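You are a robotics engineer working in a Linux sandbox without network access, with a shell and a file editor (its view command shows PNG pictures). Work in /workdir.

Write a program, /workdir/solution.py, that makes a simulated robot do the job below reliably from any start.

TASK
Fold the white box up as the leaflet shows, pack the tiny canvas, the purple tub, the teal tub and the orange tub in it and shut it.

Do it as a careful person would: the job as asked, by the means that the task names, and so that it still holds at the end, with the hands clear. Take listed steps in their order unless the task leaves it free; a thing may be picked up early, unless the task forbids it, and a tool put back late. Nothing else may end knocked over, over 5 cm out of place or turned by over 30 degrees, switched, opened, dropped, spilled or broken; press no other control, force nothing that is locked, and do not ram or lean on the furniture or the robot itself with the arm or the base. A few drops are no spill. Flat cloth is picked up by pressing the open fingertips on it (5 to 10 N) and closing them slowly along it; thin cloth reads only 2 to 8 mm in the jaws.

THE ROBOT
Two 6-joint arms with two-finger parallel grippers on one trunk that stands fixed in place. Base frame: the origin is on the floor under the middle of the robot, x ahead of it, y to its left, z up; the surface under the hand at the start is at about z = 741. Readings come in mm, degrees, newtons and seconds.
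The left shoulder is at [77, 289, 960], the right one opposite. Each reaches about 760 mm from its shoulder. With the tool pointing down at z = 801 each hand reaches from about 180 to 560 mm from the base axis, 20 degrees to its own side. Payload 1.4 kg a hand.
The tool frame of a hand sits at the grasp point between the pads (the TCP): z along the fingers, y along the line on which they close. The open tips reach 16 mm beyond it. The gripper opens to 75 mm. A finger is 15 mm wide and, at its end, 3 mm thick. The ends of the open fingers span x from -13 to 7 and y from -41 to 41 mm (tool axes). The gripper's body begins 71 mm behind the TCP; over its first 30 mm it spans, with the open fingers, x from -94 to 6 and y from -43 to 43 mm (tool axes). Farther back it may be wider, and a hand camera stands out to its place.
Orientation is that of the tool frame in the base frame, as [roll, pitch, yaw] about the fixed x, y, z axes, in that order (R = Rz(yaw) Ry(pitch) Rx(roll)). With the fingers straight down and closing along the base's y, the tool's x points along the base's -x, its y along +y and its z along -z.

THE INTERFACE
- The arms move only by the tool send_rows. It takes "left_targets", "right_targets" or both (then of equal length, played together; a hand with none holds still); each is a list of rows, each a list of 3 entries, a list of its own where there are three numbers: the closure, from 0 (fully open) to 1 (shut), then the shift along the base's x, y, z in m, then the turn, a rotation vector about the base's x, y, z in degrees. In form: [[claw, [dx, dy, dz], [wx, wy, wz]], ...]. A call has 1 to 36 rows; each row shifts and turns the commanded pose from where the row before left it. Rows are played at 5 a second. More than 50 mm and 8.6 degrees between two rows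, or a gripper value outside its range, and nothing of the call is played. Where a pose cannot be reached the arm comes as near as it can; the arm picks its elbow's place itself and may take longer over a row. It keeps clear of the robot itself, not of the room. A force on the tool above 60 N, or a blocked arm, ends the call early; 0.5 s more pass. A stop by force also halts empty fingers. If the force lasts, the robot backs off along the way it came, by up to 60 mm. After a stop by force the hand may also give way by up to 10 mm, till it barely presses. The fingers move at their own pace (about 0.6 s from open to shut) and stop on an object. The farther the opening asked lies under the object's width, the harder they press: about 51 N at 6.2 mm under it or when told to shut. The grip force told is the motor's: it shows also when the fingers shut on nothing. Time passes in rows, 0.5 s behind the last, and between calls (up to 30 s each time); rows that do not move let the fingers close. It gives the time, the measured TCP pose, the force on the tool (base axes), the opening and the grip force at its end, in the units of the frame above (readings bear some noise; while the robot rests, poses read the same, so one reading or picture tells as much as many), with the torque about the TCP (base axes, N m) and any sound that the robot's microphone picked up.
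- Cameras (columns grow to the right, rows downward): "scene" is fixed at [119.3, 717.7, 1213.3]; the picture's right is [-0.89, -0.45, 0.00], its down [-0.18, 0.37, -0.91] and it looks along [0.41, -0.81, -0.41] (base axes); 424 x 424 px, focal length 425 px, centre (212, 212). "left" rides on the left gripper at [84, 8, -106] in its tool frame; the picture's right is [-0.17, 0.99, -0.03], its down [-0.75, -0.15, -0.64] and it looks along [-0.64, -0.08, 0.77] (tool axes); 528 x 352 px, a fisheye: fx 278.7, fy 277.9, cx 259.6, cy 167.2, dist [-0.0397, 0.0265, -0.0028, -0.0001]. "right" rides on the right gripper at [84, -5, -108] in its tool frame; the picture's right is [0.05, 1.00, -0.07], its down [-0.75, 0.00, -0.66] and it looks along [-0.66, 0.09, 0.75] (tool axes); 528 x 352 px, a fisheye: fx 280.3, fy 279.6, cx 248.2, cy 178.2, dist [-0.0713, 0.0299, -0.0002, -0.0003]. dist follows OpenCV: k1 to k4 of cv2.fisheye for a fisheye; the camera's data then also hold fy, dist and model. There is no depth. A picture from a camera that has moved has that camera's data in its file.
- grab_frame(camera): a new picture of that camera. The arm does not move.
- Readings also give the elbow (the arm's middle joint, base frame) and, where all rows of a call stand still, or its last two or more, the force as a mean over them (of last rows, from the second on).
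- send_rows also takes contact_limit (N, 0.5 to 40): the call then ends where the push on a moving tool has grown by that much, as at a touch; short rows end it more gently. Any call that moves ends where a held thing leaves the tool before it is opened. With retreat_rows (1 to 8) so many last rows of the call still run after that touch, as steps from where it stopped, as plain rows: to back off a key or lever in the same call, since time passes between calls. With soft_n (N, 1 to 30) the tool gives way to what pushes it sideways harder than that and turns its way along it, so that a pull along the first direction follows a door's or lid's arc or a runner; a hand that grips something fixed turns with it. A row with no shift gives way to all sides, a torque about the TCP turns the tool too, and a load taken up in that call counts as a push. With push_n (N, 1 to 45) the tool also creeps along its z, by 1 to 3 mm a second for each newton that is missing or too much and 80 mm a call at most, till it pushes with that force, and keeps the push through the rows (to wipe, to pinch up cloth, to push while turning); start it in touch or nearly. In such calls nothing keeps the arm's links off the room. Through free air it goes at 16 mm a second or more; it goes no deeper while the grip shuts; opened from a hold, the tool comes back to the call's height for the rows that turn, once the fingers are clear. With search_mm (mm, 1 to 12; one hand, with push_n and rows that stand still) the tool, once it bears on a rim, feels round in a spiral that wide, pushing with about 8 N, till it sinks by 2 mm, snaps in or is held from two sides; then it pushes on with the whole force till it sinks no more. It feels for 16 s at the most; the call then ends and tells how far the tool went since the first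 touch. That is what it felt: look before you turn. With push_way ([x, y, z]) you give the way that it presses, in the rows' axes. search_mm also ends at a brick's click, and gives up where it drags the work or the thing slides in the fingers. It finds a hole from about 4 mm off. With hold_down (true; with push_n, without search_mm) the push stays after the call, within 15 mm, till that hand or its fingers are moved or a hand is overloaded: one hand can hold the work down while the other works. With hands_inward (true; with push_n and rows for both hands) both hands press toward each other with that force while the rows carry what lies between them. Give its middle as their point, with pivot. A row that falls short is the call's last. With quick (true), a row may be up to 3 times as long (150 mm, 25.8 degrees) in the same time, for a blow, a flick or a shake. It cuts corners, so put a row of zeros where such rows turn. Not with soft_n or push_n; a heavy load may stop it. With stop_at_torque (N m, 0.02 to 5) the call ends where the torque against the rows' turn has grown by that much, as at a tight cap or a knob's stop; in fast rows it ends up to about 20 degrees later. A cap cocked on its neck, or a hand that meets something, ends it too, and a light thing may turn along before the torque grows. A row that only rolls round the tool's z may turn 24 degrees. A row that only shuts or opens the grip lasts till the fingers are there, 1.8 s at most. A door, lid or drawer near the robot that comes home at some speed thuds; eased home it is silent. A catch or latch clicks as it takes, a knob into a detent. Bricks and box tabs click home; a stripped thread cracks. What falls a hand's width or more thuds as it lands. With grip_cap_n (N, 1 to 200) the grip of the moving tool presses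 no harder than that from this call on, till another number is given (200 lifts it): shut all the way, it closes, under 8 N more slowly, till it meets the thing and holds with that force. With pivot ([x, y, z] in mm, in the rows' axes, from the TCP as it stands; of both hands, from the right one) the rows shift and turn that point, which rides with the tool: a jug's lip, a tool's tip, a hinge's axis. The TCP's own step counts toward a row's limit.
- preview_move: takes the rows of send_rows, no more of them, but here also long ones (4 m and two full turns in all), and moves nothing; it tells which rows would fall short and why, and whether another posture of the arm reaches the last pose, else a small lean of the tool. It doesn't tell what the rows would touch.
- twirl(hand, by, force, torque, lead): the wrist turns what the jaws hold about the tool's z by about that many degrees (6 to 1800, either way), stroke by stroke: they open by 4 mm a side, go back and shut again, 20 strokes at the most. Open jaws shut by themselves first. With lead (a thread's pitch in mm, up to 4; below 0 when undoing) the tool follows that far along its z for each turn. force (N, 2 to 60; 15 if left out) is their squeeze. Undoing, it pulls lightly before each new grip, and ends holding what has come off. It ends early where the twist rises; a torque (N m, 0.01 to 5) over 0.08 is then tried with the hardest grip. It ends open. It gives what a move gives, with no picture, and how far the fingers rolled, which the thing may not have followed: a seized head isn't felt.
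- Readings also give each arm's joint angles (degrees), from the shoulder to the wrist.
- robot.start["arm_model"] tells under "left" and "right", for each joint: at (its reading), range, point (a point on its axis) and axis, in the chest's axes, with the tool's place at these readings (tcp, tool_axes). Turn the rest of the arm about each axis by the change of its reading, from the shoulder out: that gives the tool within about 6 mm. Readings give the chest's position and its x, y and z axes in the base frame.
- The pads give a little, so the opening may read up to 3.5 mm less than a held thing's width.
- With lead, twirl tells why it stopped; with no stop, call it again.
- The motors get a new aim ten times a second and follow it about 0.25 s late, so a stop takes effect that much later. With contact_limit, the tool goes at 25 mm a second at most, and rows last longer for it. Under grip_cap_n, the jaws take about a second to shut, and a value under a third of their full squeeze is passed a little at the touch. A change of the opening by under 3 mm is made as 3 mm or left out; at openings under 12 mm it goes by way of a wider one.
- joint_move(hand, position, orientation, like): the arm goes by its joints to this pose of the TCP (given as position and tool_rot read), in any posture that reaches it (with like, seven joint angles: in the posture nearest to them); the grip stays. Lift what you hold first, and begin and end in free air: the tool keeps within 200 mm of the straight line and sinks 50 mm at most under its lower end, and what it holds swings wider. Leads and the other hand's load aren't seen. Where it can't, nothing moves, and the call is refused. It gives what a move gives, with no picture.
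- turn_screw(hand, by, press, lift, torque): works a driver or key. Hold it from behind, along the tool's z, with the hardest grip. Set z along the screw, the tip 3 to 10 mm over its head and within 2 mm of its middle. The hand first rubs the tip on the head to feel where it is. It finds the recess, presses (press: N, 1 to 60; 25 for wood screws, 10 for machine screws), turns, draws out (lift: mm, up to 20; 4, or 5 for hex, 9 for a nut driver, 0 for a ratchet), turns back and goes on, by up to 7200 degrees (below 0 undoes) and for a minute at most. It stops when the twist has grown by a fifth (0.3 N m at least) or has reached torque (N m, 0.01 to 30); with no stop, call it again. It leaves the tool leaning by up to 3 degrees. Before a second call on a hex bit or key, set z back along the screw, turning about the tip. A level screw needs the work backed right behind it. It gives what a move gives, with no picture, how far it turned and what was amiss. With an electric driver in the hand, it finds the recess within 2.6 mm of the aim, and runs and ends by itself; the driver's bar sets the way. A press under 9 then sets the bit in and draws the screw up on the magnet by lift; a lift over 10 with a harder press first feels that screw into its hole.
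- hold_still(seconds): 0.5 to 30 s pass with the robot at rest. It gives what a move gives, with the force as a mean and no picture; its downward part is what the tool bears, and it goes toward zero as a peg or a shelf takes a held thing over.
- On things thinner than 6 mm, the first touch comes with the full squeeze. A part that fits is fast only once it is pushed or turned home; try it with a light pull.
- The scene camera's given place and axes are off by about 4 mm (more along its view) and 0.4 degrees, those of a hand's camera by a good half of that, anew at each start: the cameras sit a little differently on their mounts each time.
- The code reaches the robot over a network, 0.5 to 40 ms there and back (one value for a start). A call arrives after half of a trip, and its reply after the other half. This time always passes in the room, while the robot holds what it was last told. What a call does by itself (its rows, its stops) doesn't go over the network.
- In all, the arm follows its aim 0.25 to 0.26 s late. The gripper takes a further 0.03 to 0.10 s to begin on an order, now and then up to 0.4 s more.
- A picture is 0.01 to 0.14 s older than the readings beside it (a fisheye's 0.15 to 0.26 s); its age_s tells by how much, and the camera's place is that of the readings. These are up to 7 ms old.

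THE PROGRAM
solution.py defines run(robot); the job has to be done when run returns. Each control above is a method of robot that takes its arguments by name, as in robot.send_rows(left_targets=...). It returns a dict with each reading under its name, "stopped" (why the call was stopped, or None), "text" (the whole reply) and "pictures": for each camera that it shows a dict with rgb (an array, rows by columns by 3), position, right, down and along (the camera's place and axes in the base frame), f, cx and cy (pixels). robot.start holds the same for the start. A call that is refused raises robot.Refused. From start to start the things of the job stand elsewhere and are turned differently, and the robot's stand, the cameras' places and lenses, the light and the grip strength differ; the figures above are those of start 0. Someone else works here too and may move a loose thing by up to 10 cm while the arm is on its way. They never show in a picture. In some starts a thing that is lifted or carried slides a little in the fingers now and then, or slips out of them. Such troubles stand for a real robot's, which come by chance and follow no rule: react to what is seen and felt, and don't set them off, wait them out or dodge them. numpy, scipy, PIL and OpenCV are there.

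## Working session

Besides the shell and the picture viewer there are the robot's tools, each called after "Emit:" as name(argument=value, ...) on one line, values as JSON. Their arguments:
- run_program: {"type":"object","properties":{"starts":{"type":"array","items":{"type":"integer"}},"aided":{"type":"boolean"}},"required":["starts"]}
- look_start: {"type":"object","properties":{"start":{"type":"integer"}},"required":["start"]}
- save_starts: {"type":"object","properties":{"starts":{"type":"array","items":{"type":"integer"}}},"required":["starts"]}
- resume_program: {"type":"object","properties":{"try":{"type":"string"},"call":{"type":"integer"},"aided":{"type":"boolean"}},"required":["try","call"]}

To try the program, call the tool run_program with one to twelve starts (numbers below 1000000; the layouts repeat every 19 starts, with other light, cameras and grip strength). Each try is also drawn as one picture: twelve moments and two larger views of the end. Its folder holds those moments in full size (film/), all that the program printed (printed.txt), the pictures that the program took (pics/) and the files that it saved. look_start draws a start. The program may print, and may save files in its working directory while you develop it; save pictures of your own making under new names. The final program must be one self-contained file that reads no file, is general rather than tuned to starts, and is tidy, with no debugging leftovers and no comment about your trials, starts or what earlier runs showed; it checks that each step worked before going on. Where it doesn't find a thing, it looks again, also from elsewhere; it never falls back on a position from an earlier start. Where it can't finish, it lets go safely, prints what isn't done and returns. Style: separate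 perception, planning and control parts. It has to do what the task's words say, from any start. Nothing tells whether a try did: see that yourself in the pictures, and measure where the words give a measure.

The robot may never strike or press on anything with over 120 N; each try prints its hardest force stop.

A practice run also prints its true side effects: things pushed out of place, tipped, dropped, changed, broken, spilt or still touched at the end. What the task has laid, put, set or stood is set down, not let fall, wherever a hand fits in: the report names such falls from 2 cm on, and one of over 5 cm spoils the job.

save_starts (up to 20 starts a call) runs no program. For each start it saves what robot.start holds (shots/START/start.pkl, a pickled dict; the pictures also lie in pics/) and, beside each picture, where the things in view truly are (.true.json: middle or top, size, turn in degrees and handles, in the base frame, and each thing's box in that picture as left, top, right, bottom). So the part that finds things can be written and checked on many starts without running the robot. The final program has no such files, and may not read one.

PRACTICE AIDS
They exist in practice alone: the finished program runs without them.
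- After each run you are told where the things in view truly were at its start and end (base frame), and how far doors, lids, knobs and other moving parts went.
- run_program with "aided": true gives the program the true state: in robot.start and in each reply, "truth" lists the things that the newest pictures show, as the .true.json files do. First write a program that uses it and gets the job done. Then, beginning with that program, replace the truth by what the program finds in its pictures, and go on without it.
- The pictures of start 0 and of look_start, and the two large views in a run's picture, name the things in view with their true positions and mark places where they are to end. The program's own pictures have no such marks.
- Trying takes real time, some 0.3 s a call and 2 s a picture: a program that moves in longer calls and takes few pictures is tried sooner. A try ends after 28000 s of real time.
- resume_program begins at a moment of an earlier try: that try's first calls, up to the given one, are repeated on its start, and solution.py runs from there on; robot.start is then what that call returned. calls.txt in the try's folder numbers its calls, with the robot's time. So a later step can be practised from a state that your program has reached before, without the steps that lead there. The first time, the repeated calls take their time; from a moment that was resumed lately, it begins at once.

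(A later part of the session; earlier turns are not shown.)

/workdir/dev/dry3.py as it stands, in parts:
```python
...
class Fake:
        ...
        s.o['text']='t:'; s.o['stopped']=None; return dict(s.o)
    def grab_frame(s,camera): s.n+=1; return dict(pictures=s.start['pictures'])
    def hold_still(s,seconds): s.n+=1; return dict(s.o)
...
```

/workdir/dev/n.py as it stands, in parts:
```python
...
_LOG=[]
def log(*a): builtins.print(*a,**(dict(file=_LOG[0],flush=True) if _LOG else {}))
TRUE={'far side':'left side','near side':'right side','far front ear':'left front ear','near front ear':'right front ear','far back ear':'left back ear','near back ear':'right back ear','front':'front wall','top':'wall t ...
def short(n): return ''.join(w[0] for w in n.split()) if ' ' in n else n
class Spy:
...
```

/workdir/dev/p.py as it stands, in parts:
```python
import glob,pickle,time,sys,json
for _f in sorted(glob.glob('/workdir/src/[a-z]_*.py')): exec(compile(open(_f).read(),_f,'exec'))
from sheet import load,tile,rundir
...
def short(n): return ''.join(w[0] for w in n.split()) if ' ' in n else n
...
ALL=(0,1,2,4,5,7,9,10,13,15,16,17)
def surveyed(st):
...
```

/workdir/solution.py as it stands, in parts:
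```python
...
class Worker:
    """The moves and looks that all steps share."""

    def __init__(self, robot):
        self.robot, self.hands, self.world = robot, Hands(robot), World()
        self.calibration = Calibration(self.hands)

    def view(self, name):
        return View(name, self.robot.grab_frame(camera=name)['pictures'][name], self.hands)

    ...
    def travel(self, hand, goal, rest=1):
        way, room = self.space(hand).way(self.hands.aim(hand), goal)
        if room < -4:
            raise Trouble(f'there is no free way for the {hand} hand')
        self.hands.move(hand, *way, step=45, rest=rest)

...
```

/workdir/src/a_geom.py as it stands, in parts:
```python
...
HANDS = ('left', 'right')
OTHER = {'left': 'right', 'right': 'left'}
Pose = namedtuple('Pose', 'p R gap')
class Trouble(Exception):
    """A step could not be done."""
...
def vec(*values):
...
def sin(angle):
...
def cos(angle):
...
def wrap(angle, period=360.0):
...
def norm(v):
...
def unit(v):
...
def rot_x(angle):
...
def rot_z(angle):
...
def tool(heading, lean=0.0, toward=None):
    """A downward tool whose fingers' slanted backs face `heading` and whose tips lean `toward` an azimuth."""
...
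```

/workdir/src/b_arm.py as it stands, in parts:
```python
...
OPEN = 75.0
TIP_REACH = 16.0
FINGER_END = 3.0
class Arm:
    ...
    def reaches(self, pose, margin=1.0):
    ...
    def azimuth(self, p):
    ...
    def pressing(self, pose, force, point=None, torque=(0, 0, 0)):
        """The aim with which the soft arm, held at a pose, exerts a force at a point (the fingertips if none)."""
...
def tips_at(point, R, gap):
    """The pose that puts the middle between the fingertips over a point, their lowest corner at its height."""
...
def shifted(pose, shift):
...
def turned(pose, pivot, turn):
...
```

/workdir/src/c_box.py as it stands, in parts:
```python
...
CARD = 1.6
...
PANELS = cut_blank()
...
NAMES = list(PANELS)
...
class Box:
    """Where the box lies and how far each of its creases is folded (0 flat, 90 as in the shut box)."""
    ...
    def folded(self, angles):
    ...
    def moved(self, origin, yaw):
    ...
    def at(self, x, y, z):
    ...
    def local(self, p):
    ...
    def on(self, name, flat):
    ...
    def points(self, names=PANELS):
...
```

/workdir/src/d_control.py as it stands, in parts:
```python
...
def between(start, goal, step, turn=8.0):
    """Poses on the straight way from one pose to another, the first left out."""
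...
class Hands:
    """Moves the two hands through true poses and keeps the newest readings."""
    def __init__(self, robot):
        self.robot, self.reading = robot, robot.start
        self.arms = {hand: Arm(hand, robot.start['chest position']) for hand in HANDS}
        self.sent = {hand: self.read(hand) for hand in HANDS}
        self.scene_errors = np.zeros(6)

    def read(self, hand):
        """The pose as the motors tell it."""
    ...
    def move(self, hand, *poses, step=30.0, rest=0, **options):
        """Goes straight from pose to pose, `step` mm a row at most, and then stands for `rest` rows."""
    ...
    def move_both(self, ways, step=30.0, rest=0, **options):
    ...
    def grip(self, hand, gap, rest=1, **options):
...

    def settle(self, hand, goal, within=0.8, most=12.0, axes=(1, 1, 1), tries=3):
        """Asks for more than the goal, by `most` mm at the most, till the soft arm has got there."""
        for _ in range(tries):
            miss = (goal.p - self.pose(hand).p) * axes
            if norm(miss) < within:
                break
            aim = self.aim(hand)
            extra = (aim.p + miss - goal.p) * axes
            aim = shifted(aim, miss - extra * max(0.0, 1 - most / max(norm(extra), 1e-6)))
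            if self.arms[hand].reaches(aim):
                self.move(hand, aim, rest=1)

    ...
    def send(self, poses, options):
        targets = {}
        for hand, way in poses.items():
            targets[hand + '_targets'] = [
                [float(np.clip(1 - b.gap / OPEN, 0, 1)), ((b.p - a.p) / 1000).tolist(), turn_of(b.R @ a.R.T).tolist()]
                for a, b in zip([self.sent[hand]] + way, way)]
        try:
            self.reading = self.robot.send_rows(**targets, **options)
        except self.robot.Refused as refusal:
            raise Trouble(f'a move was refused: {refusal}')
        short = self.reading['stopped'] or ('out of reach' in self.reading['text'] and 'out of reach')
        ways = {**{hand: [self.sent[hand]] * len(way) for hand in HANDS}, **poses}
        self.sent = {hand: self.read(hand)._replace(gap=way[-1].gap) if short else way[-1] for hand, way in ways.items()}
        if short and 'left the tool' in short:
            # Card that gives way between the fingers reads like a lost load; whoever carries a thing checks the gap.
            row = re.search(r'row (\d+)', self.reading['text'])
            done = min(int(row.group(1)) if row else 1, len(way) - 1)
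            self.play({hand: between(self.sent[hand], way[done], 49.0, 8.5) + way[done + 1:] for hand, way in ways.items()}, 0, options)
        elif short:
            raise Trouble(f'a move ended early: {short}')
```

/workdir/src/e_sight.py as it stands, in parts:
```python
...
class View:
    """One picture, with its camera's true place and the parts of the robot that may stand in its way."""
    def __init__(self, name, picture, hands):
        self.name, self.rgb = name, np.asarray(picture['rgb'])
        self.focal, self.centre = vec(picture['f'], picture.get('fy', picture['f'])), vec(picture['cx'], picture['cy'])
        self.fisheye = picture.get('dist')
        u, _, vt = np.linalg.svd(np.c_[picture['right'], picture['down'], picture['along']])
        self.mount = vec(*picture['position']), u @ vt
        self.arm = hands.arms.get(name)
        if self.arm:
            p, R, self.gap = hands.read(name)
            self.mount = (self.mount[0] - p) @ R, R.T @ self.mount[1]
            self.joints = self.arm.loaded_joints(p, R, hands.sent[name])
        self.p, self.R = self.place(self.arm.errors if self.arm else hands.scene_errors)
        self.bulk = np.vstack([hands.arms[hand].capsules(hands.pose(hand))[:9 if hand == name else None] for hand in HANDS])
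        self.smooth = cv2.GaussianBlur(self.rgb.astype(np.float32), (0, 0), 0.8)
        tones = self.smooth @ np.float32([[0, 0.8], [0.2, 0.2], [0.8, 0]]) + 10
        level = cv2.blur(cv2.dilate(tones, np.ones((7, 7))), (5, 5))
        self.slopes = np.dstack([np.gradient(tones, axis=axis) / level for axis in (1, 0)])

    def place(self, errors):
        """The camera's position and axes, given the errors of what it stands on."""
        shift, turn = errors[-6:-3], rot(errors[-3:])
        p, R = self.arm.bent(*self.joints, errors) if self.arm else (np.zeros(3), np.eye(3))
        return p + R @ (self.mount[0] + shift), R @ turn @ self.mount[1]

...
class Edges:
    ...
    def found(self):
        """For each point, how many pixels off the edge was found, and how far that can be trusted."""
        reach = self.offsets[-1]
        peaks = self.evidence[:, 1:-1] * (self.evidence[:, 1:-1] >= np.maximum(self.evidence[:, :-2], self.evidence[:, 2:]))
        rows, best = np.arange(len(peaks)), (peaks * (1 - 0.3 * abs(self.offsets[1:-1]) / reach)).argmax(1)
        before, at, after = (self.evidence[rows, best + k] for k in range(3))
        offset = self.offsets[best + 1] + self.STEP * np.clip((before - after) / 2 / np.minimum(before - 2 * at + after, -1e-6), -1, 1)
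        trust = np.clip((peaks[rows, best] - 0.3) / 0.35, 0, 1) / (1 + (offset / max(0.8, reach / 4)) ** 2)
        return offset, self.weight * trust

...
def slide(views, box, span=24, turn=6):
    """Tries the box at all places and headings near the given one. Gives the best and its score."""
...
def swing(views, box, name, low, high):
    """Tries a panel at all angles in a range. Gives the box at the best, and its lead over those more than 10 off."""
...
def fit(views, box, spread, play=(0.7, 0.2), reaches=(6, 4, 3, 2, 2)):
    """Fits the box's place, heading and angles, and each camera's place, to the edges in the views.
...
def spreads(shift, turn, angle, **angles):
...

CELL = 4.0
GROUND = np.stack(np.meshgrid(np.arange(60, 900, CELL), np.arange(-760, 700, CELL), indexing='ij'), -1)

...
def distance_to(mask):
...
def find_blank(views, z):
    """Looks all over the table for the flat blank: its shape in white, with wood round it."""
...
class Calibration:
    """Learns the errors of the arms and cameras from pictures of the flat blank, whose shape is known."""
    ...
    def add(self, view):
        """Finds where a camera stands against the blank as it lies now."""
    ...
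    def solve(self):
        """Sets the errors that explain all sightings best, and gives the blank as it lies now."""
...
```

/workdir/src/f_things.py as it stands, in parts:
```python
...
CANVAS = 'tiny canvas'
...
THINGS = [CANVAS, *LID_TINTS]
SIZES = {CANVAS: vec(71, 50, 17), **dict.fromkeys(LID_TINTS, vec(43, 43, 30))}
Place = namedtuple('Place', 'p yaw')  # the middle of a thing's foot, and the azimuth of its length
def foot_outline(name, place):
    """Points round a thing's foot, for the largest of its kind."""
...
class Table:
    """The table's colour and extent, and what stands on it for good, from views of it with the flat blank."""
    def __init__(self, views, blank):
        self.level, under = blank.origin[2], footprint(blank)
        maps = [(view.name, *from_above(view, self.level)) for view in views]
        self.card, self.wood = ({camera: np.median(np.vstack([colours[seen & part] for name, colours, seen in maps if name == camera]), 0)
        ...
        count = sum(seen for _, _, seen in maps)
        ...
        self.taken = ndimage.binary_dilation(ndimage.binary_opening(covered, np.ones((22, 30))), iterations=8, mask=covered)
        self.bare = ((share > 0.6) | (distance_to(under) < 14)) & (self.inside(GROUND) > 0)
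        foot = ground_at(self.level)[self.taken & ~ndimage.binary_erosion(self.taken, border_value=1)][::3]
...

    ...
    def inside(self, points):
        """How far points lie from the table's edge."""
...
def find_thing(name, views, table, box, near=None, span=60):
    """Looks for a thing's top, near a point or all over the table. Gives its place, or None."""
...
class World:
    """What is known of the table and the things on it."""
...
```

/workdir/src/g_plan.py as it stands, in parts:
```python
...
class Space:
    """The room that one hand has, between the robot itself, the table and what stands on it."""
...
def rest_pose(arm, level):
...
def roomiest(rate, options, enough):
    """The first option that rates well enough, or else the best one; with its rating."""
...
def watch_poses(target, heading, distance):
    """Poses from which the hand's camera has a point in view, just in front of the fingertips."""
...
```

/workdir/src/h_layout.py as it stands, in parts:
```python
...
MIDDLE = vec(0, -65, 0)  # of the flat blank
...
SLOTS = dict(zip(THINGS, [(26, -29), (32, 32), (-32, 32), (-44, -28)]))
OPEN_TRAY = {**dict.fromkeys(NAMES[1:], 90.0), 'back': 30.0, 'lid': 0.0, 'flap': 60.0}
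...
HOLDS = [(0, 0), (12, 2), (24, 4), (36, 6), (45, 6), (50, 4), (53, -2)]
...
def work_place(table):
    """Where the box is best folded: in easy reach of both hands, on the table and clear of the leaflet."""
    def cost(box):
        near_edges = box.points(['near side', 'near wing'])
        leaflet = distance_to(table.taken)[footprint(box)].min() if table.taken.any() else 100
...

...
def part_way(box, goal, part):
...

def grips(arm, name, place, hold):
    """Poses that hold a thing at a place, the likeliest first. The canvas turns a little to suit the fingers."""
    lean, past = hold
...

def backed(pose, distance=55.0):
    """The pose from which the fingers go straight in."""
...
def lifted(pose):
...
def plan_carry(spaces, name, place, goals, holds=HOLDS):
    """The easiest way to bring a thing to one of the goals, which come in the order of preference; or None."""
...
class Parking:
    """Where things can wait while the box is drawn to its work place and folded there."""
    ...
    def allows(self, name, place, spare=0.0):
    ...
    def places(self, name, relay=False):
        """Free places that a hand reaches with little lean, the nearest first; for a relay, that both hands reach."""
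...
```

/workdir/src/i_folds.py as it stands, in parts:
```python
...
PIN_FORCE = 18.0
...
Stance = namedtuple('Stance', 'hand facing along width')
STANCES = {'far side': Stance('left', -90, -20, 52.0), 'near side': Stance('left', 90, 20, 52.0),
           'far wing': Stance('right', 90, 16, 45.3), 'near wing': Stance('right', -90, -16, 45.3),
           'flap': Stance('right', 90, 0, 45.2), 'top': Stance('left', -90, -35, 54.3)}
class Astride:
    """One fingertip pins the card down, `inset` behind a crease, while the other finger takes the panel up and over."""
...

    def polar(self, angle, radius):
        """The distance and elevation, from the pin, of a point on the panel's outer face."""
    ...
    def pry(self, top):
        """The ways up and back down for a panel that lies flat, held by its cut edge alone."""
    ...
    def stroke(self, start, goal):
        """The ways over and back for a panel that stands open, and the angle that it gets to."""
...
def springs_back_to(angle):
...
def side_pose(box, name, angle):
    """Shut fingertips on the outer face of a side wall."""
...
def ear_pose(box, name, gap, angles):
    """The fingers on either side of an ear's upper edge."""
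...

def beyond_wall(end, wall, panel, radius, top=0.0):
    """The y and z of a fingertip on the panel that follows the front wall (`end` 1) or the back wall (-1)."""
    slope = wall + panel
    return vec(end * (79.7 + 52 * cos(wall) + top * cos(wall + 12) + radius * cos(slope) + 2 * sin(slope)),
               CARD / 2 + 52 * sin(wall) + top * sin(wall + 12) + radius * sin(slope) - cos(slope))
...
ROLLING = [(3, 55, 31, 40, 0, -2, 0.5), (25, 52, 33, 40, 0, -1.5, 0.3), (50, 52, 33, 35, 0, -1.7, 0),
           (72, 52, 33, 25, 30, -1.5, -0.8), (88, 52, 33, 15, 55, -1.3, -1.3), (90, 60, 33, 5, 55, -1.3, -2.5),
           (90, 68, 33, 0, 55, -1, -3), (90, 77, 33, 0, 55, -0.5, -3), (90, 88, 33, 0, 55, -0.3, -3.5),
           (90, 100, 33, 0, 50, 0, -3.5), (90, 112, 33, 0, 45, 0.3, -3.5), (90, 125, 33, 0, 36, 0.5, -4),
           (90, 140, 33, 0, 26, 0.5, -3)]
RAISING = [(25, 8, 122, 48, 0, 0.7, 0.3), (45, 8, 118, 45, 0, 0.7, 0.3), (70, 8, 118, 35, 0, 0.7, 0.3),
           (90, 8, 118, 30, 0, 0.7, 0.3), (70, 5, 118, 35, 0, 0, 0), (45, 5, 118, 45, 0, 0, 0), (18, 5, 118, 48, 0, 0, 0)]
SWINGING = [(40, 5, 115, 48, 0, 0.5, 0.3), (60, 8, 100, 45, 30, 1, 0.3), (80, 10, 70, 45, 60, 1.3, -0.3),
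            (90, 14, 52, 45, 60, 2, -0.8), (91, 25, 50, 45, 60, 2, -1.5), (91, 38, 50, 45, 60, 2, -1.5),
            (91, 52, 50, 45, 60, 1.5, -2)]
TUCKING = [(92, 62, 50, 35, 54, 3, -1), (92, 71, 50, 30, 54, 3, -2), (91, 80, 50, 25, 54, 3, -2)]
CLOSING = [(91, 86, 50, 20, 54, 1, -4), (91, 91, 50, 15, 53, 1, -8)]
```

```bash
cd /workdir && cat >> src/e_sight.py <<'E'
E
python3 - <<'E'
s=open('/workdir/src/e_sight.py').read()
s=s.replace('''CELL = 4.0
''','''def track(views, box, changed=()):
    """Finds the box near where it is thought to be, with the `changed` panels at any angle."""
    box = fit(views, slide(views, box)[0], spreads(5, 2, 3), play=(1.5, 0.3)).box
    for name in changed:
        box, _ = swing(views, box, name, -24, 126)
    return fit(views, box, spreads(5, 2, 3), play=(1.5, 0.3), reaches=(4, 3, 2, 2))


CELL = 4.0
''',1)
open('/workdir/src/e_sight.py','w').write(s)
s=open('/workdir/src/f_things.py').read()
s=s.replace("self.bare = ((share > 0.6) | (distance_to(under) < 14)) & (self.inside(GROUND) > 0)","self.bare = (distance_to((share > 0.6) | under) < 40) & (self.inside(GROUND) > 0)")
open('/workdir/src/f_things.py','w').write(s)
E
cat > src/j_job.py <<'E'


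# ========================================================================================= the job

TABLE_LEVEL = 741.0  # about; the cameras tell the true height
CAMERAS = (*HANDS, 'scene')


class Worker:
    """The moves and looks that all steps share."""

    def __init__(self, robot):
        self.robot, self.hands, self.world = robot, Hands(robot), World()
        self.arms, self.calibration, self.work = self.hands.arms, Calibration(self.hands), None

    def view(self, camera):
        return View(camera, self.robot.grab_frame(camera=camera)['pictures'][camera], self.hands)

    def space(self, hand, without=None, **options):
        return Space(self.hands, hand, self.world.obstacles(without), self.world.level, **options)

    def travel(self, hand, goal, rest=1, **options):
        way, room = self.space(hand, **options).way(self.hands.aim(hand), goal)
        if room < -6:
            raise Trouble(f'there is no free way for the {hand} hand')
        self.hands.move(hand, *way, step=45, rest=rest)

    def rest(self, hand):
        goal = rest_pose(self.arms[hand], self.world.level)
        if norm(goal.p - self.hands.aim(hand).p) > 20:
            self.travel(hand, goal, rest=0)

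    def watch(self, hand, target, heading=None, distance=450):
        """Aims a hand's camera at a point, from that hand's own side unless a heading is given."""
        heading = -90 * self.arms[hand].side if heading is None else heading
        self.travel(hand, roomiest(self.space(hand).room, watch_poses(target, heading, distance), 15)[0])

    def survey(self, hand, expected=None):
        """Measures the box, as `hand` will meet it. The panels in `expected` have been moved, to about these angles."""
        views = [self.view(camera) for camera in (hand, OTHER[hand], 'scene')]
        found = track(views, self.world.box.folded(expected or {}), expected or ())
        if found.support < 0.45 or found.count < 40:
            raise Trouble('the box is not where it was')
        tips = self.hands.pose(hand).p
        slip = found.views[0].p + found.views[0].R @ views[0].R.T @ (tips - views[0].p) - tips
        self.world.box = found.box.moved(found.box.origin - slip * [1, 1, 0], found.box.yaw)
        return self.world.box

    def press(self, hand, pose, force):
        """Sets the fingertips on the card and keeps them pressing."""
        hover = shifted(pose, Z * 6)
        self.travel(hand, hover)
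        self.hands.settle(hand, hover, within=1.5)
        touching = shifted(self.hands.aim(hand), -Z * 6)
        self.hands.move(hand, touching, self.arms[hand].pressing(touching, -Z * force), step=5, rest=2)

    def hold_down(self, hand, x, y, lean):
        box = self.world.box
        self.press(hand, tips_at(box.at(x, y, CARD), box.tool(0, lean, -90 * self.arms[hand].side), 0), 15)

    def lift_off(self, hand, height=30):
        pose = self.hands.pose(hand)._replace(gap=self.hands.aim(hand).gap)
        self.hands.move(hand, *(shifted(pose, Z * z) for z in (0, 4, 12, height)))

    def look_from(self, hand, pose):
        """A view from a pose, which also serves the calibration; none if the hand can't get there."""
        if self.space(hand).room(pose) < 0:
            return []
        self.travel(hand, pose, rest=2)
        view = self.view(hand)
        self.calibration.add(view)
        return [view]

    def look_round(self):
        """Finds the blank, the table and the things, and learns the errors of the arms."""
        views = [View(camera, picture, self.hands) for camera, picture in self.robot.start['pictures'].items()]
        self.calibration.blanks.append(find_blank(views, TABLE_LEVEL))
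        for view in views:
            self.calibration.add(view)
        self.world.box = self.calibration.solve()
        for x, y, z, heading, lean in ((380, 110, 200, 0, 15), (340, 170, 170, -90, -10), (420, 150, 170, -130, -10),
                                       (400, 200, 110, -20, 35), (380, 330, 190, -20, 15)):
            for hand, arm in self.arms.items():
                views += self.look_from(hand, Pose(vec(x, y * arm.side, self.world.level + z), tool(heading * arm.side, lean), OPEN))
        views.append(self.view('scene'))
        self.calibration.add(views[-1])
        self.world.box = self.calibration.solve()
        for view in views:
            view.locate(self.hands)
        self.world.table = Table(views, self.world.box)
        self.work = work_place(self.world.table)
        for name in THINGS:
            place = find_thing(name, views, self.world.table, self.world.box)
            if place:
                self.world.things[name] = place

    def calibrate(self):
        """Refines the arms' errors in the postures that the folding takes."""
        box = self.world.box
        self.calibration.blanks.append(Box(box.origin, box.yaw))
        for hand, arm in self.arms.items():
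            self.rest(OTHER[hand])
            for x, y, z, heading, lean, toward in ((0, 150, 70, 0, 35, -90), (70, 120, 60, -90, 35, 0), (-50, 120, 60, -90, 35, 180),
                                                   (0, 130, 50, -90, 0, 0), (-10, 50, 60, 0, 25, 90), (0, 30, 70, 60, 0, 0)):
                self.look_from(hand, Pose(box.at(x, MIDDLE[1] + y * arm.side, z), box.tool(heading * arm.side, lean, toward * arm.side), OPEN))
        self.world.box = self.calibration.solve()


class Carrier(Worker):
    """The steps that move the things and the box about."""

    def search(self, name):
        """Looks all over the table for a thing, from ever new places."""
        views = []
        for x, y in ((560, 130), (420, 300), (380, 40), (620, 330), (420, 480)):
            for hand, arm in self.arms.items():
                target = vec(x, y * arm.side, self.world.level)
                self.rest(OTHER[hand])
                self.watch(hand, target, arm.azimuth(target), 300)
                views.append(self.view(hand))
            views.append(self.view('scene'))
            place = find_thing(name, views, self.world.table, self.world.box)
            if place:
                self.world.things[name] = place
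                return
        raise Trouble(f'the {name} is nowhere to be seen')

    def locate(self, name, hand):
        """Looks at a thing with a hand's camera, and tells whether it is where it was thought to be."""
        was = self.world.things[name]
        now = find_thing(name, [self.view(hand)], self.world.table, self.world.box, was.p, 35)
        if now is None:
            self.search(name)
            return False
        self.world.things[name] = now
        return norm(now.p - was.p) < 16 and (name != CANVAS or abs(wrap(now.yaw - was.yaw, 180)) < 12)

    def plan(self, name, goals, holds=HOLDS):
        spaces = {hand: self.space(hand, name, alone=True) for hand in HANDS}
        return plan_carry(spaces, name, self.world.things[name], goals, holds)

    def carry(self, plan):
        """Picks a thing up and sets it down. If it has gone or slips, finds it anew and leaves it at that."""
        _, name, hand, take, put, goal = plan
        hands, things, was = self.hands, self.world.things, self.world.things[name]
        self.rest(OTHER[hand])
        self.travel(hand, backed(take), rest=2, without=name)
        if not self.locate(name, hand):
            return
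        take = shifted(turned(take, was.p, Z * wrap(things[name].yaw - was.yaw, 180) * (name == CANVAS)), (things[name].p - was.p) * [1, 1, 0])
        take = next(pose for pose in [take, *between(take, plan.take, 2)] if self.arms[hand].reaches(pose))
        for pose in (backed(take, 35), take):
            hands.approach(hand, pose)
        hands.grip(hand, 0, rest=5, grip_cap_n=18)
        if self.holds(hand):
            load = np.r_[(things[name].p + Z * 18 - take.p) @ take.R, SIZES[name][0] / 2 + 2]
            hands.move(hand, lifted(take)._replace(gap=0), step=12)
            self.travel(hand, shifted(put, Z * 16)._replace(gap=0), without=name, load=load)
        if self.holds(hand):
            for z in (8, 0):
                hands.approach(hand, shifted(put, Z * z)._replace(gap=0))
            things[name] = goal
        gap = min(hands.read(hand).gap + 14, OPEN) if self.holds(hand) else put.gap
        hands.grip(hand, gap, grip_cap_n=200)
        hands.move(hand, backed(hands.aim(hand), 70), step=25)
        hands.grip(hand, OPEN)
        self.locate(name, hand)

    def holds(self, hand):
        return self.hands.read(hand).gap > 12

    def is_parked(self, name, parking):
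        place = self.world.things[name]
        obstacles = np.vstack([self.world.obstacles(name), self.work.folded(OPEN_TRAY).points()[::2]])
        spaces = {hand: Space(self.hands, hand, obstacles[obstacles[:, 2] > self.world.level + 8], self.world.level, alone=True) for hand in HANDS}
        return parking.allows(name, place) and plan_carry(spaces, name, place, [self.slot(name, self.work)], HOLDS[:3])

    def slot(self, name, box):
        return Place(box.at(*SLOTS[name], CARD), box.yaw)

    def make_room(self):
        """Brings the things out of the box's way and into easy reach."""
        for name in THINGS:
            if name not in self.world.things:
                self.search(name)
        parking = Parking(self.world, self.work, list(self.arms.values()))
        for _ in range(12):
            waiting = [name for name in THINGS if not self.is_parked(name, parking)]
            if not waiting:
                return
            plans = [self.plan(name, parking.places(name)) for name in waiting]
            if not any(plans):
                plans = [self.plan(name, parking.places(name, relay=True)) for name in waiting]
            if not any(plans):
                break
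            self.carry(min(filter(None, plans), key=lambda plan: plan.cost))
        raise Trouble(f'the {waiting[0]} could not be moved')

    def draw_box(self):
        """Slides the box to its work place under pressing fingertips."""
        hand = None
        for _ in range(10):
            box = self.world.box
            shift, turn = self.work.at(*MIDDLE) - box.at(*MIDDLE), wrap(self.work.yaw - box.yaw)
            if norm(shift[:2]) < 7 and abs(turn) < 2:
                return hand and self.lift_off(hand)
            part = 1 / max(1, norm(shift) / 100, abs(turn) / 15)
            shift, turn = shift * [part, part, 0], turn * part
            if hand is None or self.drawing_room(hand, self.hands.pose(hand), shift, turn) < 0:
                if hand:
                    self.lift_off(hand)
                (hand, pose), _ = roomiest(lambda option: self.drawing_room(*option, shift, turn), drawing_poses(self.arms, box), 10)
                self.rest(OTHER[hand])
                self.travel(hand, shifted(pose, Z * 30))
                self.survey(hand)
                self.press(hand, pose, 8)
            self.hands.move(hand, *drawing_way(self.arms[hand], self.hands.pose(hand), box, shift, turn), step=10, rest=2)
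            self.survey(hand)
        raise Trouble('the box does not slide to its work place')

    def drawing_room(self, hand, pose, shift, turn):
        space = self.space(hand, alone=True)
        return min(space.fit(pose), *map(space.freedom, [shifted(pose, Z * 60), *drawing_way(self.arms[hand], pose, self.world.box, shift, turn)]))

    def is_packed(self, name):
        x, y, _ = self.world.box.local(foot_outline(name, self.world.things[name])).T
        return abs(x).max() < 77 and -75 < y.min() and y.max() < 64

    def pack(self):
        self.rest('right')
        self.watch('left', self.world.box.origin, distance=330)
        self.survey('left')
        for _ in range(12):
            name = next((name for name in THINGS if not self.is_packed(name)), None)
            if name is None:
                return
            plan = (self.plan(name, [self.slot(name, self.world.box)])
                    or self.plan(name, Parking(self.world, self.world.box, list(self.arms.values())).places(name)))
            if plan is None:
                break
            self.carry(plan)
        raise Trouble(f'the {name} could not be put into the box')


class Folder(Carrier):
    """The steps that fold the card."""

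    def opening(self, name):
        angles = self.world.box.angles
        return angles[name] + (angles['inner'] if name == 'top' else 0)

    def crease(self, name, goal, enough):
        """Folds a panel one-handed, toward `goal` degrees, till it rests at `enough`."""
        hand, _, _, width = STANCES[name]
        hands, arm, moving = self.hands, self.arms[hand], 'inner' if name == 'top' else name
        for attempt in range(10):
            angle = self.opening(name)
            if angle >= enough:
                return
            flat = angle < 8
            inset = -3.0 * (name == 'top') if flat else min(width + 3, 70 - width * cos(angle))
            lean, gap = (-1.5, width + inset + 4) if flat else (0, OPEN)
            if attempt == 0:
                self.travel(hand, shifted(Astride(arm, self.world.box, name, inset).pose(lean, gap), Z * 12))
                self.survey(hand)
            astride = Astride(arm, self.world.box, name, inset)
            hands.approach(hand, shifted(astride.pose(lean, gap), Z * 5))
            pinned = astride.pose(lean, gap, PIN_FORCE, 0.5 * flat)
            hands.move(hand, shifted(hands.aim(hand), -Z * 6), pinned, step=5, rest=1, grip_cap_n=200)
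            if flat:
                reached = 46 if name == 'top' else 40
                over, back = astride.pry(reached)
                hands.move(hand, astride.pose(lean, gap - 4, PIN_FORCE, 0.5, squeeze=3), rest=1)
            else:
                over, back, reached = astride.stroke(angle, goal)
            hands.move(hand, over[0], *over, rest=10 if reached > 150 else 1)
            hands.move(hand, *back, astride.pose(2, OPEN, 1), shifted(astride.pose(2, OPEN), Z * 5))
            self.survey(hand, {moving: springs_back_to(reached - 8)})
        raise Trouble(f'the {name} does not stay folded')

    def press_side(self, name):
        """Presses a side wall hard over, so that it comes to rest upright."""
        hands, arm, side = self.hands, self.arms['left'], PANELS[name].outward[0]
        for force in (25, 30, 35):
            box = self.world.box
            if box.angles[name] >= 85:
                return
            self.travel('left', side_pose(box, name, min(box.angles[name] - 12, 65)))
            hands.move('left', *(arm.pressing(side_pose(box, name, angle), box.R @ vec(-side * sin(angle), 0, cos(angle)) * 3)
                                 for angle in np.linspace(75, 140, 8)), rest=1)
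            for _ in range(2):
                hands.move('left', arm.pressing(hands.pose('left')._replace(gap=0), box.R @ vec(-0.2 * side, 0, -1) * force), step=5, rest=3)
            hands.move('left', hands.pose('left')._replace(gap=0), step=5)
            hands.move('left', *(side_pose(box, name, angle) for angle in np.linspace(140, 65, 10)), shifted(side_pose(box, name, 65), Z * 45))
            self.survey('left', {name: 88, name.replace('side', 'front ear'): -10, name.replace('side', 'back ear'): -10})
        if self.world.box.angles[name] < 82:
            raise Trouble(f'the {name} does not stay upright')

    def fold_sides(self):
        sides = ('near side', 'far side')
        if min(map(self.opening, sides)) < 60:
            self.watch('right', self.world.box.origin)
            for name in sides:
                self.crease(name, 145, 60)
        self.hold_down('right', 0, -165, 25)
        for name in reversed(sides):
            self.press_side(name)
        self.lift_off('right')

    def fold_ear(self, name, hand, goal, enough):
        """Takes an ear by its upper edge and swings it far in, so that it comes to rest square to its wall."""
        hands, wall = self.hands, PANELS[name].parent
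        for more in (0, 5, 9, None):
            box = self.world.box
            start = box.angles[name]
            if start >= enough:
                return
            if more is None:
                raise Trouble(f'the {name} does not stay folded in')
            around, taken = ear_pose(box, name, 60, {}), max(start, 35)
            self.travel(hand, shifted(around, Z * 30))
            hands.move(hand, around, ear_pose(box, name, 40, {name: (start + taken) / 2}),
                       *(ear_pose(box, name, gap, {name: taken, wall: 89}) for gap in (20, 0)), step=12, rest=2, grip_cap_n=200)
            swing_in = [ear_pose(box, name, 0, {name: angle, wall: 89}) for angle in np.linspace(taken, goal + more, 12)]
            hands.move(hand, *(pose for pose in swing_in if self.arms[hand].reaches(pose, 2)), rest=8)
            hands.move(hand, *(ear_pose(box, name, 0, {name: angle, wall: 89}) for angle in (140, 125, 110, 97)))
            hands.grip(hand, 30)
            hands.move(hand, shifted(hands.aim(hand), Z * 35))
            hands.grip(hand, OPEN)
            self.survey(hand, {name: 87})

    def fold_back_ears(self):
        self.hold_down('left', 0, 110, 10)
        for name in ('far back ear', 'near back ear'):
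            self.fold_ear(name, 'right', 165, 85)
        self.lift_off('left')

    def fold_front_ears(self):
        self.hold_down('right', 0, -165, 25)
        self.crease('top', 46, 9)
        for name in ('far front ear', 'near front ear'):
            self.fold_ear(name, 'left', 158, 80)
        self.lift_off('right')

    def push_along(self, hand, x, stations, bias, follow=0.6, other=None):
        """Leads a fingertip through stations over the front wall (left hand) or the back wall (right hand).

        `bias` is what has to be added to the soft arm's aim; it is kept up to date.
        """
        box, arm = self.world.box, self.arms[hand]
        for wall, panel, radius, lean, gap, *push in stations:
            tip, reach = box.at(x, *beyond_wall(arm.side, wall, panel, radius)), vec(0, -arm.side * (gap + FINGER_END) / 2, TIP_REACH)
            R = box.tool(0, lean, -90 * arm.side)
            aim = arm.pressing(Pose(tip + bias - R @ reach, R, gap), box.R @ vec(0, *push), tip + bias)
            self.hands.move_both({hand: [aim], **({OTHER[hand]: [other]} if other else {})}, step=10, rest=1)
            pose = self.hands.pose(hand)
            bias[:] = np.clip(bias + follow * (tip - pose.p - pose.R @ reach), -8, 8)
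            if self.hands.force(hand)[2] > 25:
                raise Trouble('the card has jammed')

    def fold_front(self):
        """Pushes the front wall up, rolls its hem over the ears and presses the tabs into their slots."""
        hands, x = self.hands, -52
        self.hold_down('right', -10, -38, 15)
        box = self.survey('left')
        y, z = beyond_wall(1, 0, self.opening('top'), 50)
        outside, under = (tips_at(box.at(x, y + ahead, max(z - 11, 5)), box.tool(0, 40, -90), 0) for ahead in (20, 0))
        self.travel('left', shifted(outside, Z * 8))
        hands.approach('left', outside)
        hands.move('left', shifted(hands.aim('left'), under.p - outside.p), step=8)
        self.push_along('left', x, ROLLING, np.zeros(3))

        def pinch(height, lean, gap):
            R = box.tool(0, lean, 180)
            return Pose(box.at(x, 77.5, height) - R[:, 2] * TIP_REACH, R, gap)

        hands.move('left', pinch(30, 0, 13), pinch(28, 25, 13), step=8, rest=1)
        hands.clicks = 0
        hands.grip('left', 0, rest=5, grip_cap_n=7)
        for height in (10, 3, -3, -9, -15):
            if hands.clicks < 2 and hands.force('left')[2] < 40:
                hands.move('left', pinch(height, 25, 0), step=4, rest=2)
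        hands.move('left', hands.pose('left')._replace(gap=0))
        hands.grip('left', 40, grip_cap_n=200)
        hands.move('left', shifted(hands.aim('left'), Z * 65))
        self.lift_off('right')
        self.survey('left', {'front': 90, 'top': 90, 'inner': 90})
        if hands.clicks < 2:
            raise Trouble('the tabs of the front wall did not click home')

    def fold_lid_flaps(self):
        self.watch('left', self.world.box.at(0, -210, 0))
        self.crease('near wing', 165, 84)
        self.crease('far wing', 165, 84)
        self.crease('flap', 112, 52)

    def raise_back(self):
        """Folds the back wall up once, with the left hand holding the tray; the lid then stands off the table."""
        hands, box = self.hands, self.world.box
        holding = tips_at(box.at(-40, 77.4, 30), box.tool(0), 30)
        self.travel('left', shifted(holding, Z * 35))
        hands.approach('left', holding)
        hands.grip('left', 0, rest=2, grip_cap_n=30)
        hands.move('left', shifted(hands.aim('left'), -Z * 4))

        def at_flap(angle, gap):
            return Pose(box.folded({'back': angle, 'flap': 90}).on('flap', (0, -320, CARD / 2)), box.R @ rot_x(0.7 * (5 - angle)) @ tool(0, 35), gap)

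        if box.angles['back'] < 8:
            around = shifted(at_flap(0, 60), box.R @ vec(0, -12, 0))
            self.travel('right', shifted(around, Z * 35))
            hands.move('right', around, at_flap(0, 20), rest=1)
            hands.grip('right', 0, rest=2, grip_cap_n=200)
            hands.move('right', *(at_flap(angle, 0) for angle in range(5, 56, 5)), rest=3)
            hands.move('right', *(at_flap(angle, 0) for angle in (50, 40, 30, 20)))
            hands.grip('right', 60)
            hands.move('right', shifted(hands.aim('right'), Z * 50))
            box = self.survey('right', {'back': 14, 'lid': 0, 'flap': box.angles['flap']})
        self.reach_under_lid()
        self.push_along('right', 0, RAISING, np.zeros(3), follow=0)
        hands.move('right', shifted(hands.aim('right'), box.R @ vec(0, -70, 0)))
        hands.grip('left', 30, grip_cap_n=200)
        hands.move('left', shifted(hands.aim('left'), Z * 45))
        self.survey('right', {'back': 29, 'lid': 0})

    def reach_under_lid(self):
        box = self.world.box
        _, y, z = box.local(box.on('lid', (0, -284, 0)))
        if z < 20:
            raise Trouble('the lid does not stand off the table')
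        outside, under = (tips_at(box.at(0, y + ahead, max(z - 35, 7)), box.tool(0, 48, 90), 0) for ahead in (-35, 20))
        self.travel('right', outside)
        self.hands.move('right', under)

    def shut(self):
        """The right hand swings the lid over, while the left one backs the box and then guides the flap in."""
        hands, bias = self.hands, np.zeros(3)

        def in_front(y, z):
            R = self.world.box.tool(-90, 45)
            return Pose(self.world.box.at(0, y, z) - R[:, 2] * TIP_REACH, R, 60)

        def at_flap(off=4, **angles):
            _, y, z = self.world.box.local(self.world.box.folded(angles).on('flap', (0, -308, 0)))
            return in_front(y + off, z - 4)

        self.travel('left', in_front(110, 55))
        self.survey('left')
        hands.approach('left', in_front(85, 40))
        self.reach_under_lid()
        self.push_along('right', 0, SWINGING, bias)
        hands.move('left', in_front(125, 45), step=15)
        box = self.survey('left', {'back': 88, 'lid': 56, 'flap': self.world.box.angles['flap']})
        hands.move('left', at_flap(25, flap=min(box.angles['flap'], 60)), at_flap(flap=85), step=10, rest=1)
        hands.approach('left', at_flap(flap=105))
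        extra = hands.aim('left').p - at_flap(flap=105).p
        for station, lid in zip(TUCKING, (64, 71, 79)):
            self.push_along('right', 0, [station], bias, 0, shifted(at_flap(back=90, lid=lid, flap=104), extra))
        hands.move('left', in_front(110, 70))
        self.push_along('right', 0, CLOSING, bias)
        hands.move('right', hands.aim('right'), rest=25)
        hands.grip('right', OPEN)
        self.lift_off('right', 90)
        self.rest('right')
        box = self.survey('left', {'back': 90, 'lid': 90, 'flap': 90})
        if box.angles['back'] + box.angles['lid'] < 175:
            raise Trouble('the lid does not stay shut')
        self.rest('left')

    def steps(self):
        return [self.look_round, self.make_room, self.draw_box, self.calibrate, self.fold_sides, self.fold_back_ears,
                self.fold_front_ears, self.fold_front, self.fold_lid_flaps, self.raise_back, self.pack, self.shut]
E
python3 - <<'E'
import re
def sub(f,a,b):
    s=open('/workdir/src/'+f).read(); assert a in s,(f,a); open('/workdir/src/'+f,'w').write(s.replace(a,b,1))
sub('e_sight.py',"        self.p, self.R = self.place(self.arm.errors if self.arm else hands.scene_errors)\n","        self.locate(hands)\n")
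sub('e_sight.py',"    def place(self, errors):","    def locate(self, hands):\n        self.p, self.R = self.place(self.arm.errors if self.arm else hands.scene_errors)\n\n    def place(self, errors):")
sub('d_control.py',"        self.scene_errors = np.zeros(6)","        self.scene_errors, self.clicks = np.zeros(6), 0")
sub('d_control.py',"        short = self.reading['stopped']","        self.clicks += self.reading['text'].count('click')\n        short = self.reading['stopped']")
sub('d_control.py',"    def settle(",'''    def approach(self, hand, goal):
        """Goes straight to a pose nearby, with the sag that the arm shows now made up for, and settles there."""
        aim = shifted(goal, Z * np.clip(self.aim(hand).p[2] - self.pose(hand).p[2], 0, 8))
        self.move(hand, aim if self.arms[hand].reaches(aim) else goal, step=12, rest=1)
        self.settle(hand, goal)

    def settle(''')
sub('d_control.py',"within=0.8, most=12.0, axes=(1, 1, 1), tries=3","within=1.3, most=12.0")
sub('d_control.py',"range(tries)","range(3)")
sub('d_control.py',"(goal.p - self.pose(hand).p) * axes","goal.p - self.pose(hand).p")
sub('d_control.py',"(aim.p + miss - goal.p) * axes","aim.p + miss - goal.p")
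sub('i_folds.py',"radius, top=0.0):","radius):")
sub('i_folds.py',"    slope = wall + panel\n","    slope, top = wall + panel, 4.6 * (end > 0)\n")
sub('h_layout.py',"def grips(",'''def drawing_poses(arms, box):
    """Hands and poses with the open fingertips on the card, those nearest to its middle first."""
    spots = [box.at(0, y, CARD) for y in (-65, -30, -105, 10, -165, -210)]
    options = [(k * 40 + abs(turn) + 2 * lean + 0.3 * norm(spot - arm.base), hand, tips_at(spot, tool(arm.azimuth(spot) + turn, lean), OPEN))
               for (k, spot), (hand, arm), turn, lean in product(enumerate(spots), arms.items(), (0, 35, -35, 70, -70), (10, 25))]
    return [option[1:] for option in sorted(options, key=lambda option: option[0])]


def drawing_way(arm, pose, box, shift, turn):
    """Aims that first shift the box's middle and then turn it, with the friction on the table made up for."""
    tips = vec(*(pose.p + pose.R[:, 2] * TIP_REACH)[:2], box.origin[2] + CARD)
    level = turned(pose, tips, np.cross(pose.R[:, 1], unit(pose.R[:, 1] * [1, 1, 0])) * np.degrees(1))
    start = tips_at(tips, level.R, OPEN)
    shift = shift + (rot_z(turn) - np.eye(3)) @ (tips - box.at(*MIDDLE))
    there = shifted(start, shift)
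    return [arm.pressing(there, unit(shift) * min(2.5, norm(shift) / 3) - Z * 8), arm.pressing(there, -Z * 8),
            arm.pressing(turned(there, tips + shift, Z * turn), -Z * 8, torque=Z * np.clip(turn / 20, -0.15, 0.15))]


def grips(''')
E
cat > dev/sub.py <<'E'
def sub(f,a,b,n=1):
    import glob
    f=glob.glob('/workdir/src/'+f+'*')[0] if '.' not in f or '_' in f[:2] else '/workdir/dev/'+f
    s=open(f).read(); assert a in s,(f,a); open(f,'w').write(s.replace(a,b,n))
def cut(f,a,b,new):
    import glob
    f=glob.glob('/workdir/src/'+f+'*')[0]; s=open(f).read(); i=s.index(a); j=s.index(b,i) if b else len(s); open(f,'w').write(s[:i]+new+s[j:])
E
cat > dev/y.py <<'E'
import zlib,base64
DRY=False; TRUTH=True; UNTIL=None; STATE=None; ONLY=None
def gauged(J):
    r=J.robot; b,tb=Box(*r.gauge[0]),Box(*r.gauge[1]); return Box(b.at(*tb.local(r.box.origin)),r.box.yaw+b.yaw-tb.yaw,r.box.angles)
def true_place(J,n):
    r=J.robot; b,tb=Box(*r.gauge[0]),Box(*r.gauge[1]); t=r.items[n]; return Place(b.at(*tb.local(vec(*t['centre'][:2],t['foot_top_z'][0]))),t['yaw']+b.yaw-tb.yaw)
def I(v): return ','.join(f'{x:.0f}' for x in np.ravel(v)).replace('-0','0')
_solve=Calibration.solve
def _s(C):
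    b=_solve(C); r=C.hands.robot; r.gauge=((b.origin,b.yaw),(r.box.origin,r.box.yaw)); return b
Calibration.solve=_s
_survey=Worker.survey
def _sv(J,hand,expected=None,*a,**k):
    bad=''
    try: _survey(J,hand,expected,*a,**k)
    except Trouble as e:
        bad=' LOST'
        if not TRUTH: log('  lost',J.robot.k); raise
    b,t=J.world.box,gauged(J); r=J.robot; A=lambda b,n:b.angles[n]+(n=='inner')*b.angles['top']
    pickle.dump(dict(k=r.k,hand=hand,expected=expected,before=getattr(J,'before',None),true=(t.origin,t.yaw,t.angles)),r.g); r.g.flush(); J.before=(t.origin,t.yaw,t.angles)
    log(f"  s{r.k} {I(t.origin[:2])}/{t.yaw:.0f} e{I((b.origin-t.origin)[:2])}",*[f"{short(n)}={A(t,n):.0f}"+(f"({A(b,n)-A(t,n):+.0f})" if abs(A(b,n)-A(t,n))>2.5 else '') for n in NAMES if n!='top' and (n in (expected or ()) or abs(A(b,n)-A(t,n))>6)],bad,*['TILT']*(r.tilt>3))
    if TRUTH: J.world.box=t.moved(b.origin,b.yaw) if norm(b.origin-t.origin)<4 and abs(b.yaw-t.yaw)<1.5 else t
    return J.world.box
Worker.survey=_sv
_carry=Carrier.carry
def _c(J,P):
    n=P.name; was=J.world.things[n].p; _carry(J,P); t=true_place(J,n)
    log(f"  {n[:4]} {P.hand[0]}{np.degrees(np.arccos(-P.take.R[2,2])):.0f} {I(was[:2])}>{I(P.goal.p[:2])} c{P.cost:.0f} off {I(t.p-P.goal.p)} e{I((J.world.things[n].p-t.p)[:2])}",*[f"TILT{J.robot.items[n]['tilt']}"]*(J.robot.items[n]['tilt']>3))
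Carrier.carry=_c
def save_state(J,name):
    W=J.world; r=J.robot; B=lambda b:b and (b.origin,b.yaw,b.angles)
    D=dict(step=name,n=r.n,errors={h:J.arms[h].errors for h in HANDS},scene=J.hands.scene_errors,sent={h:tuple(J.hands.sent[h]) for h in HANDS},box=B(W.box),work=B(J.work),table=W.table and W.table.__dict__,
           things={k:tuple(v) for k,v in W.things.items()},spy=dict(angles=r.angles,items=r.items,z=r.z,gauge=getattr(r,'gauge',None)),spybox=B(r.box))
    open(f'state_{name}.txt','w').write(f'{r.n} '+base64.b64encode(zlib.compress(pickle.dumps(D))).decode())
def load_state(J,text):
    D=pickle.loads(zlib.decompress(base64.b64decode(text))); W=J.world; r=J.robot
    for h in HANDS: J.arms[h].errors=D['errors'][h]; J.hands.sent[h]=Pose(*D['sent'][h])
    J.hands.scene_errors=D['scene']; W.box=Box(*D['box']); J.work=Box(*D['work']); W.table=Table.__new__(Table); W.table.__dict__=D['table']; W.things={k:Place(*v) for k,v in D['things'].items()}
    r.__dict__.update(D['spy']); r.box=Box(*D['spybox']); r.n=D['n']; return D['step']
def run(robot):
    _LOG.append(open('log.txt','w')); r=Spy(robot); r.g=open('surveys.bin','wb'); J=Folder(r); t0=time.time(); steps=J.steps()
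    if STATE: first=load_state(J,STATE); steps=steps[[s.__name__ for s in steps].index(first):]
    try:
        for s in steps:
            if ONLY and s.__name__ not in ONLY: continue
            save_state(J,s.__name__); log(f"{s.__name__} #{r.n} t{J.hands.reading['t']:.0f}"); s()
            if s.__name__=='look_round': log('  work',I(J.work.origin),'box',I(J.world.box.origin),*[n for n in THINGS if n not in J.world.things])
            if s.__name__==UNTIL: break
        log(f"END #{r.n} t{J.hands.reading['t']:.0f} real {time.time()-t0:.0f}")
    except Exception as e:
        log('ERR',f'#{r.n} k{r.k}',repr(e),*[f'{f.name}:{f.lineno}' for f in traceback.extract_tb(e.__traceback__)[1:]])
        if not DRY: [J.view(c) for c in CAMERAS]
E
cat > dev/stub.py <<'E'
g['DRY']=True
def _lr(J):
    J.world.box=tb; r=J.robot; r.gauge=((tb.origin,tb.yaw),)*2; r.box=tb; r.note=lambda o:0
    t=Table.__new__(Table); t.__dict__=pickle.load(open(f'/tmp/tb{a}.pkl','rb')); t.level=tb.origin[2]; J.world.table=t; J.work=work_place(t); J.world.things={n:true_place(J,n)._replace(p=vec(*T[n]['centre'][:2],t.level)) for n in THINGS}
_lr.__name__='look_round'; Worker.look_round=_lr
Worker.view=lambda J,c:None
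def _sv2(J,hand,expected=None,*a,**k):
    b=J.world.box.folded(expected or {}); fr=sys._getframe(1)
    if fr.f_code.co_name=='draw_box' and J.hands.pose(hand).p[2]<b.origin[2]+25: b=part_way(b,J.work,fr.f_locals['part'])
    if fr.f_code.co_name=='crease' and fr.f_locals.get('reached',0)>160 and expected: b=b.folded({n:90 for n in expected})
    J.world.box=b; return b
Worker.survey=_sv2
def _loc(J,n,hand): J.robot.items[n]={**J.robot.items[n],'centre':list(J.world.things[n].p)}; return True
Carrier.locate=_loc; Carrier.holds=lambda J,h:True
Hands.clicks=property(lambda s:2,lambda s,v:0)
E
cd dev; sed -i "s/print(a,'calls'.*/print(a,'calls',f.n,*[l.strip() for l in t.split('\\\\n') if l.startswith(('ERR','END','  '))],sep=' | ')/" dry3.py
cat > m2.py <<'E'
from p import *
from multiprocessing import Pool
def one(st):
    V,b,T,g=surveyed(st); pickle.dump(Table(V,b).__dict__,open(f'/tmp/tb{st}.pkl','wb'))
Pool(2).map(one,ALL)
E
export OMP_NUM_THREADS=1; python3 m2.py; ./mk y.py; time python3 dry3.py "[5,0]"
```

```text
5 | calls | 10 | work 370,65,733 box 395,99,733 | ERR #10 k0 Trouble('the left hand cannot reach [540. 272. 827.]') make_room:1461 _c:1810 carry:1430 move:422 move_both:425 motor_poses:460
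0 | calls | 57 | work 400,65,741 box 419,14,741 | purp r36 638,-117>612,-184 c4 off 0,0,0 e0,0 | teal l50 730,181>612,188 c5 off 0,0,0 e0,0 | tiny r45 610,36>612,-292 c4 off 0,0,0 e0,0 | oran l50 679,-1>588,272 c5 off 0,0,0 e0,0 | ERR #57 k0 Trouble('there is no free way for the left hand') calibrate:1370 look_from:1334 travel:1290/workdir/solution.py:962: RuntimeWarning: invalid value encountered in divide
  part = np.clip((to * along).sum(-1) / (along * along).sum(-1), 0, 1)

real	0m7.771s
user	0m7.586s
sys	0m0.136s
```

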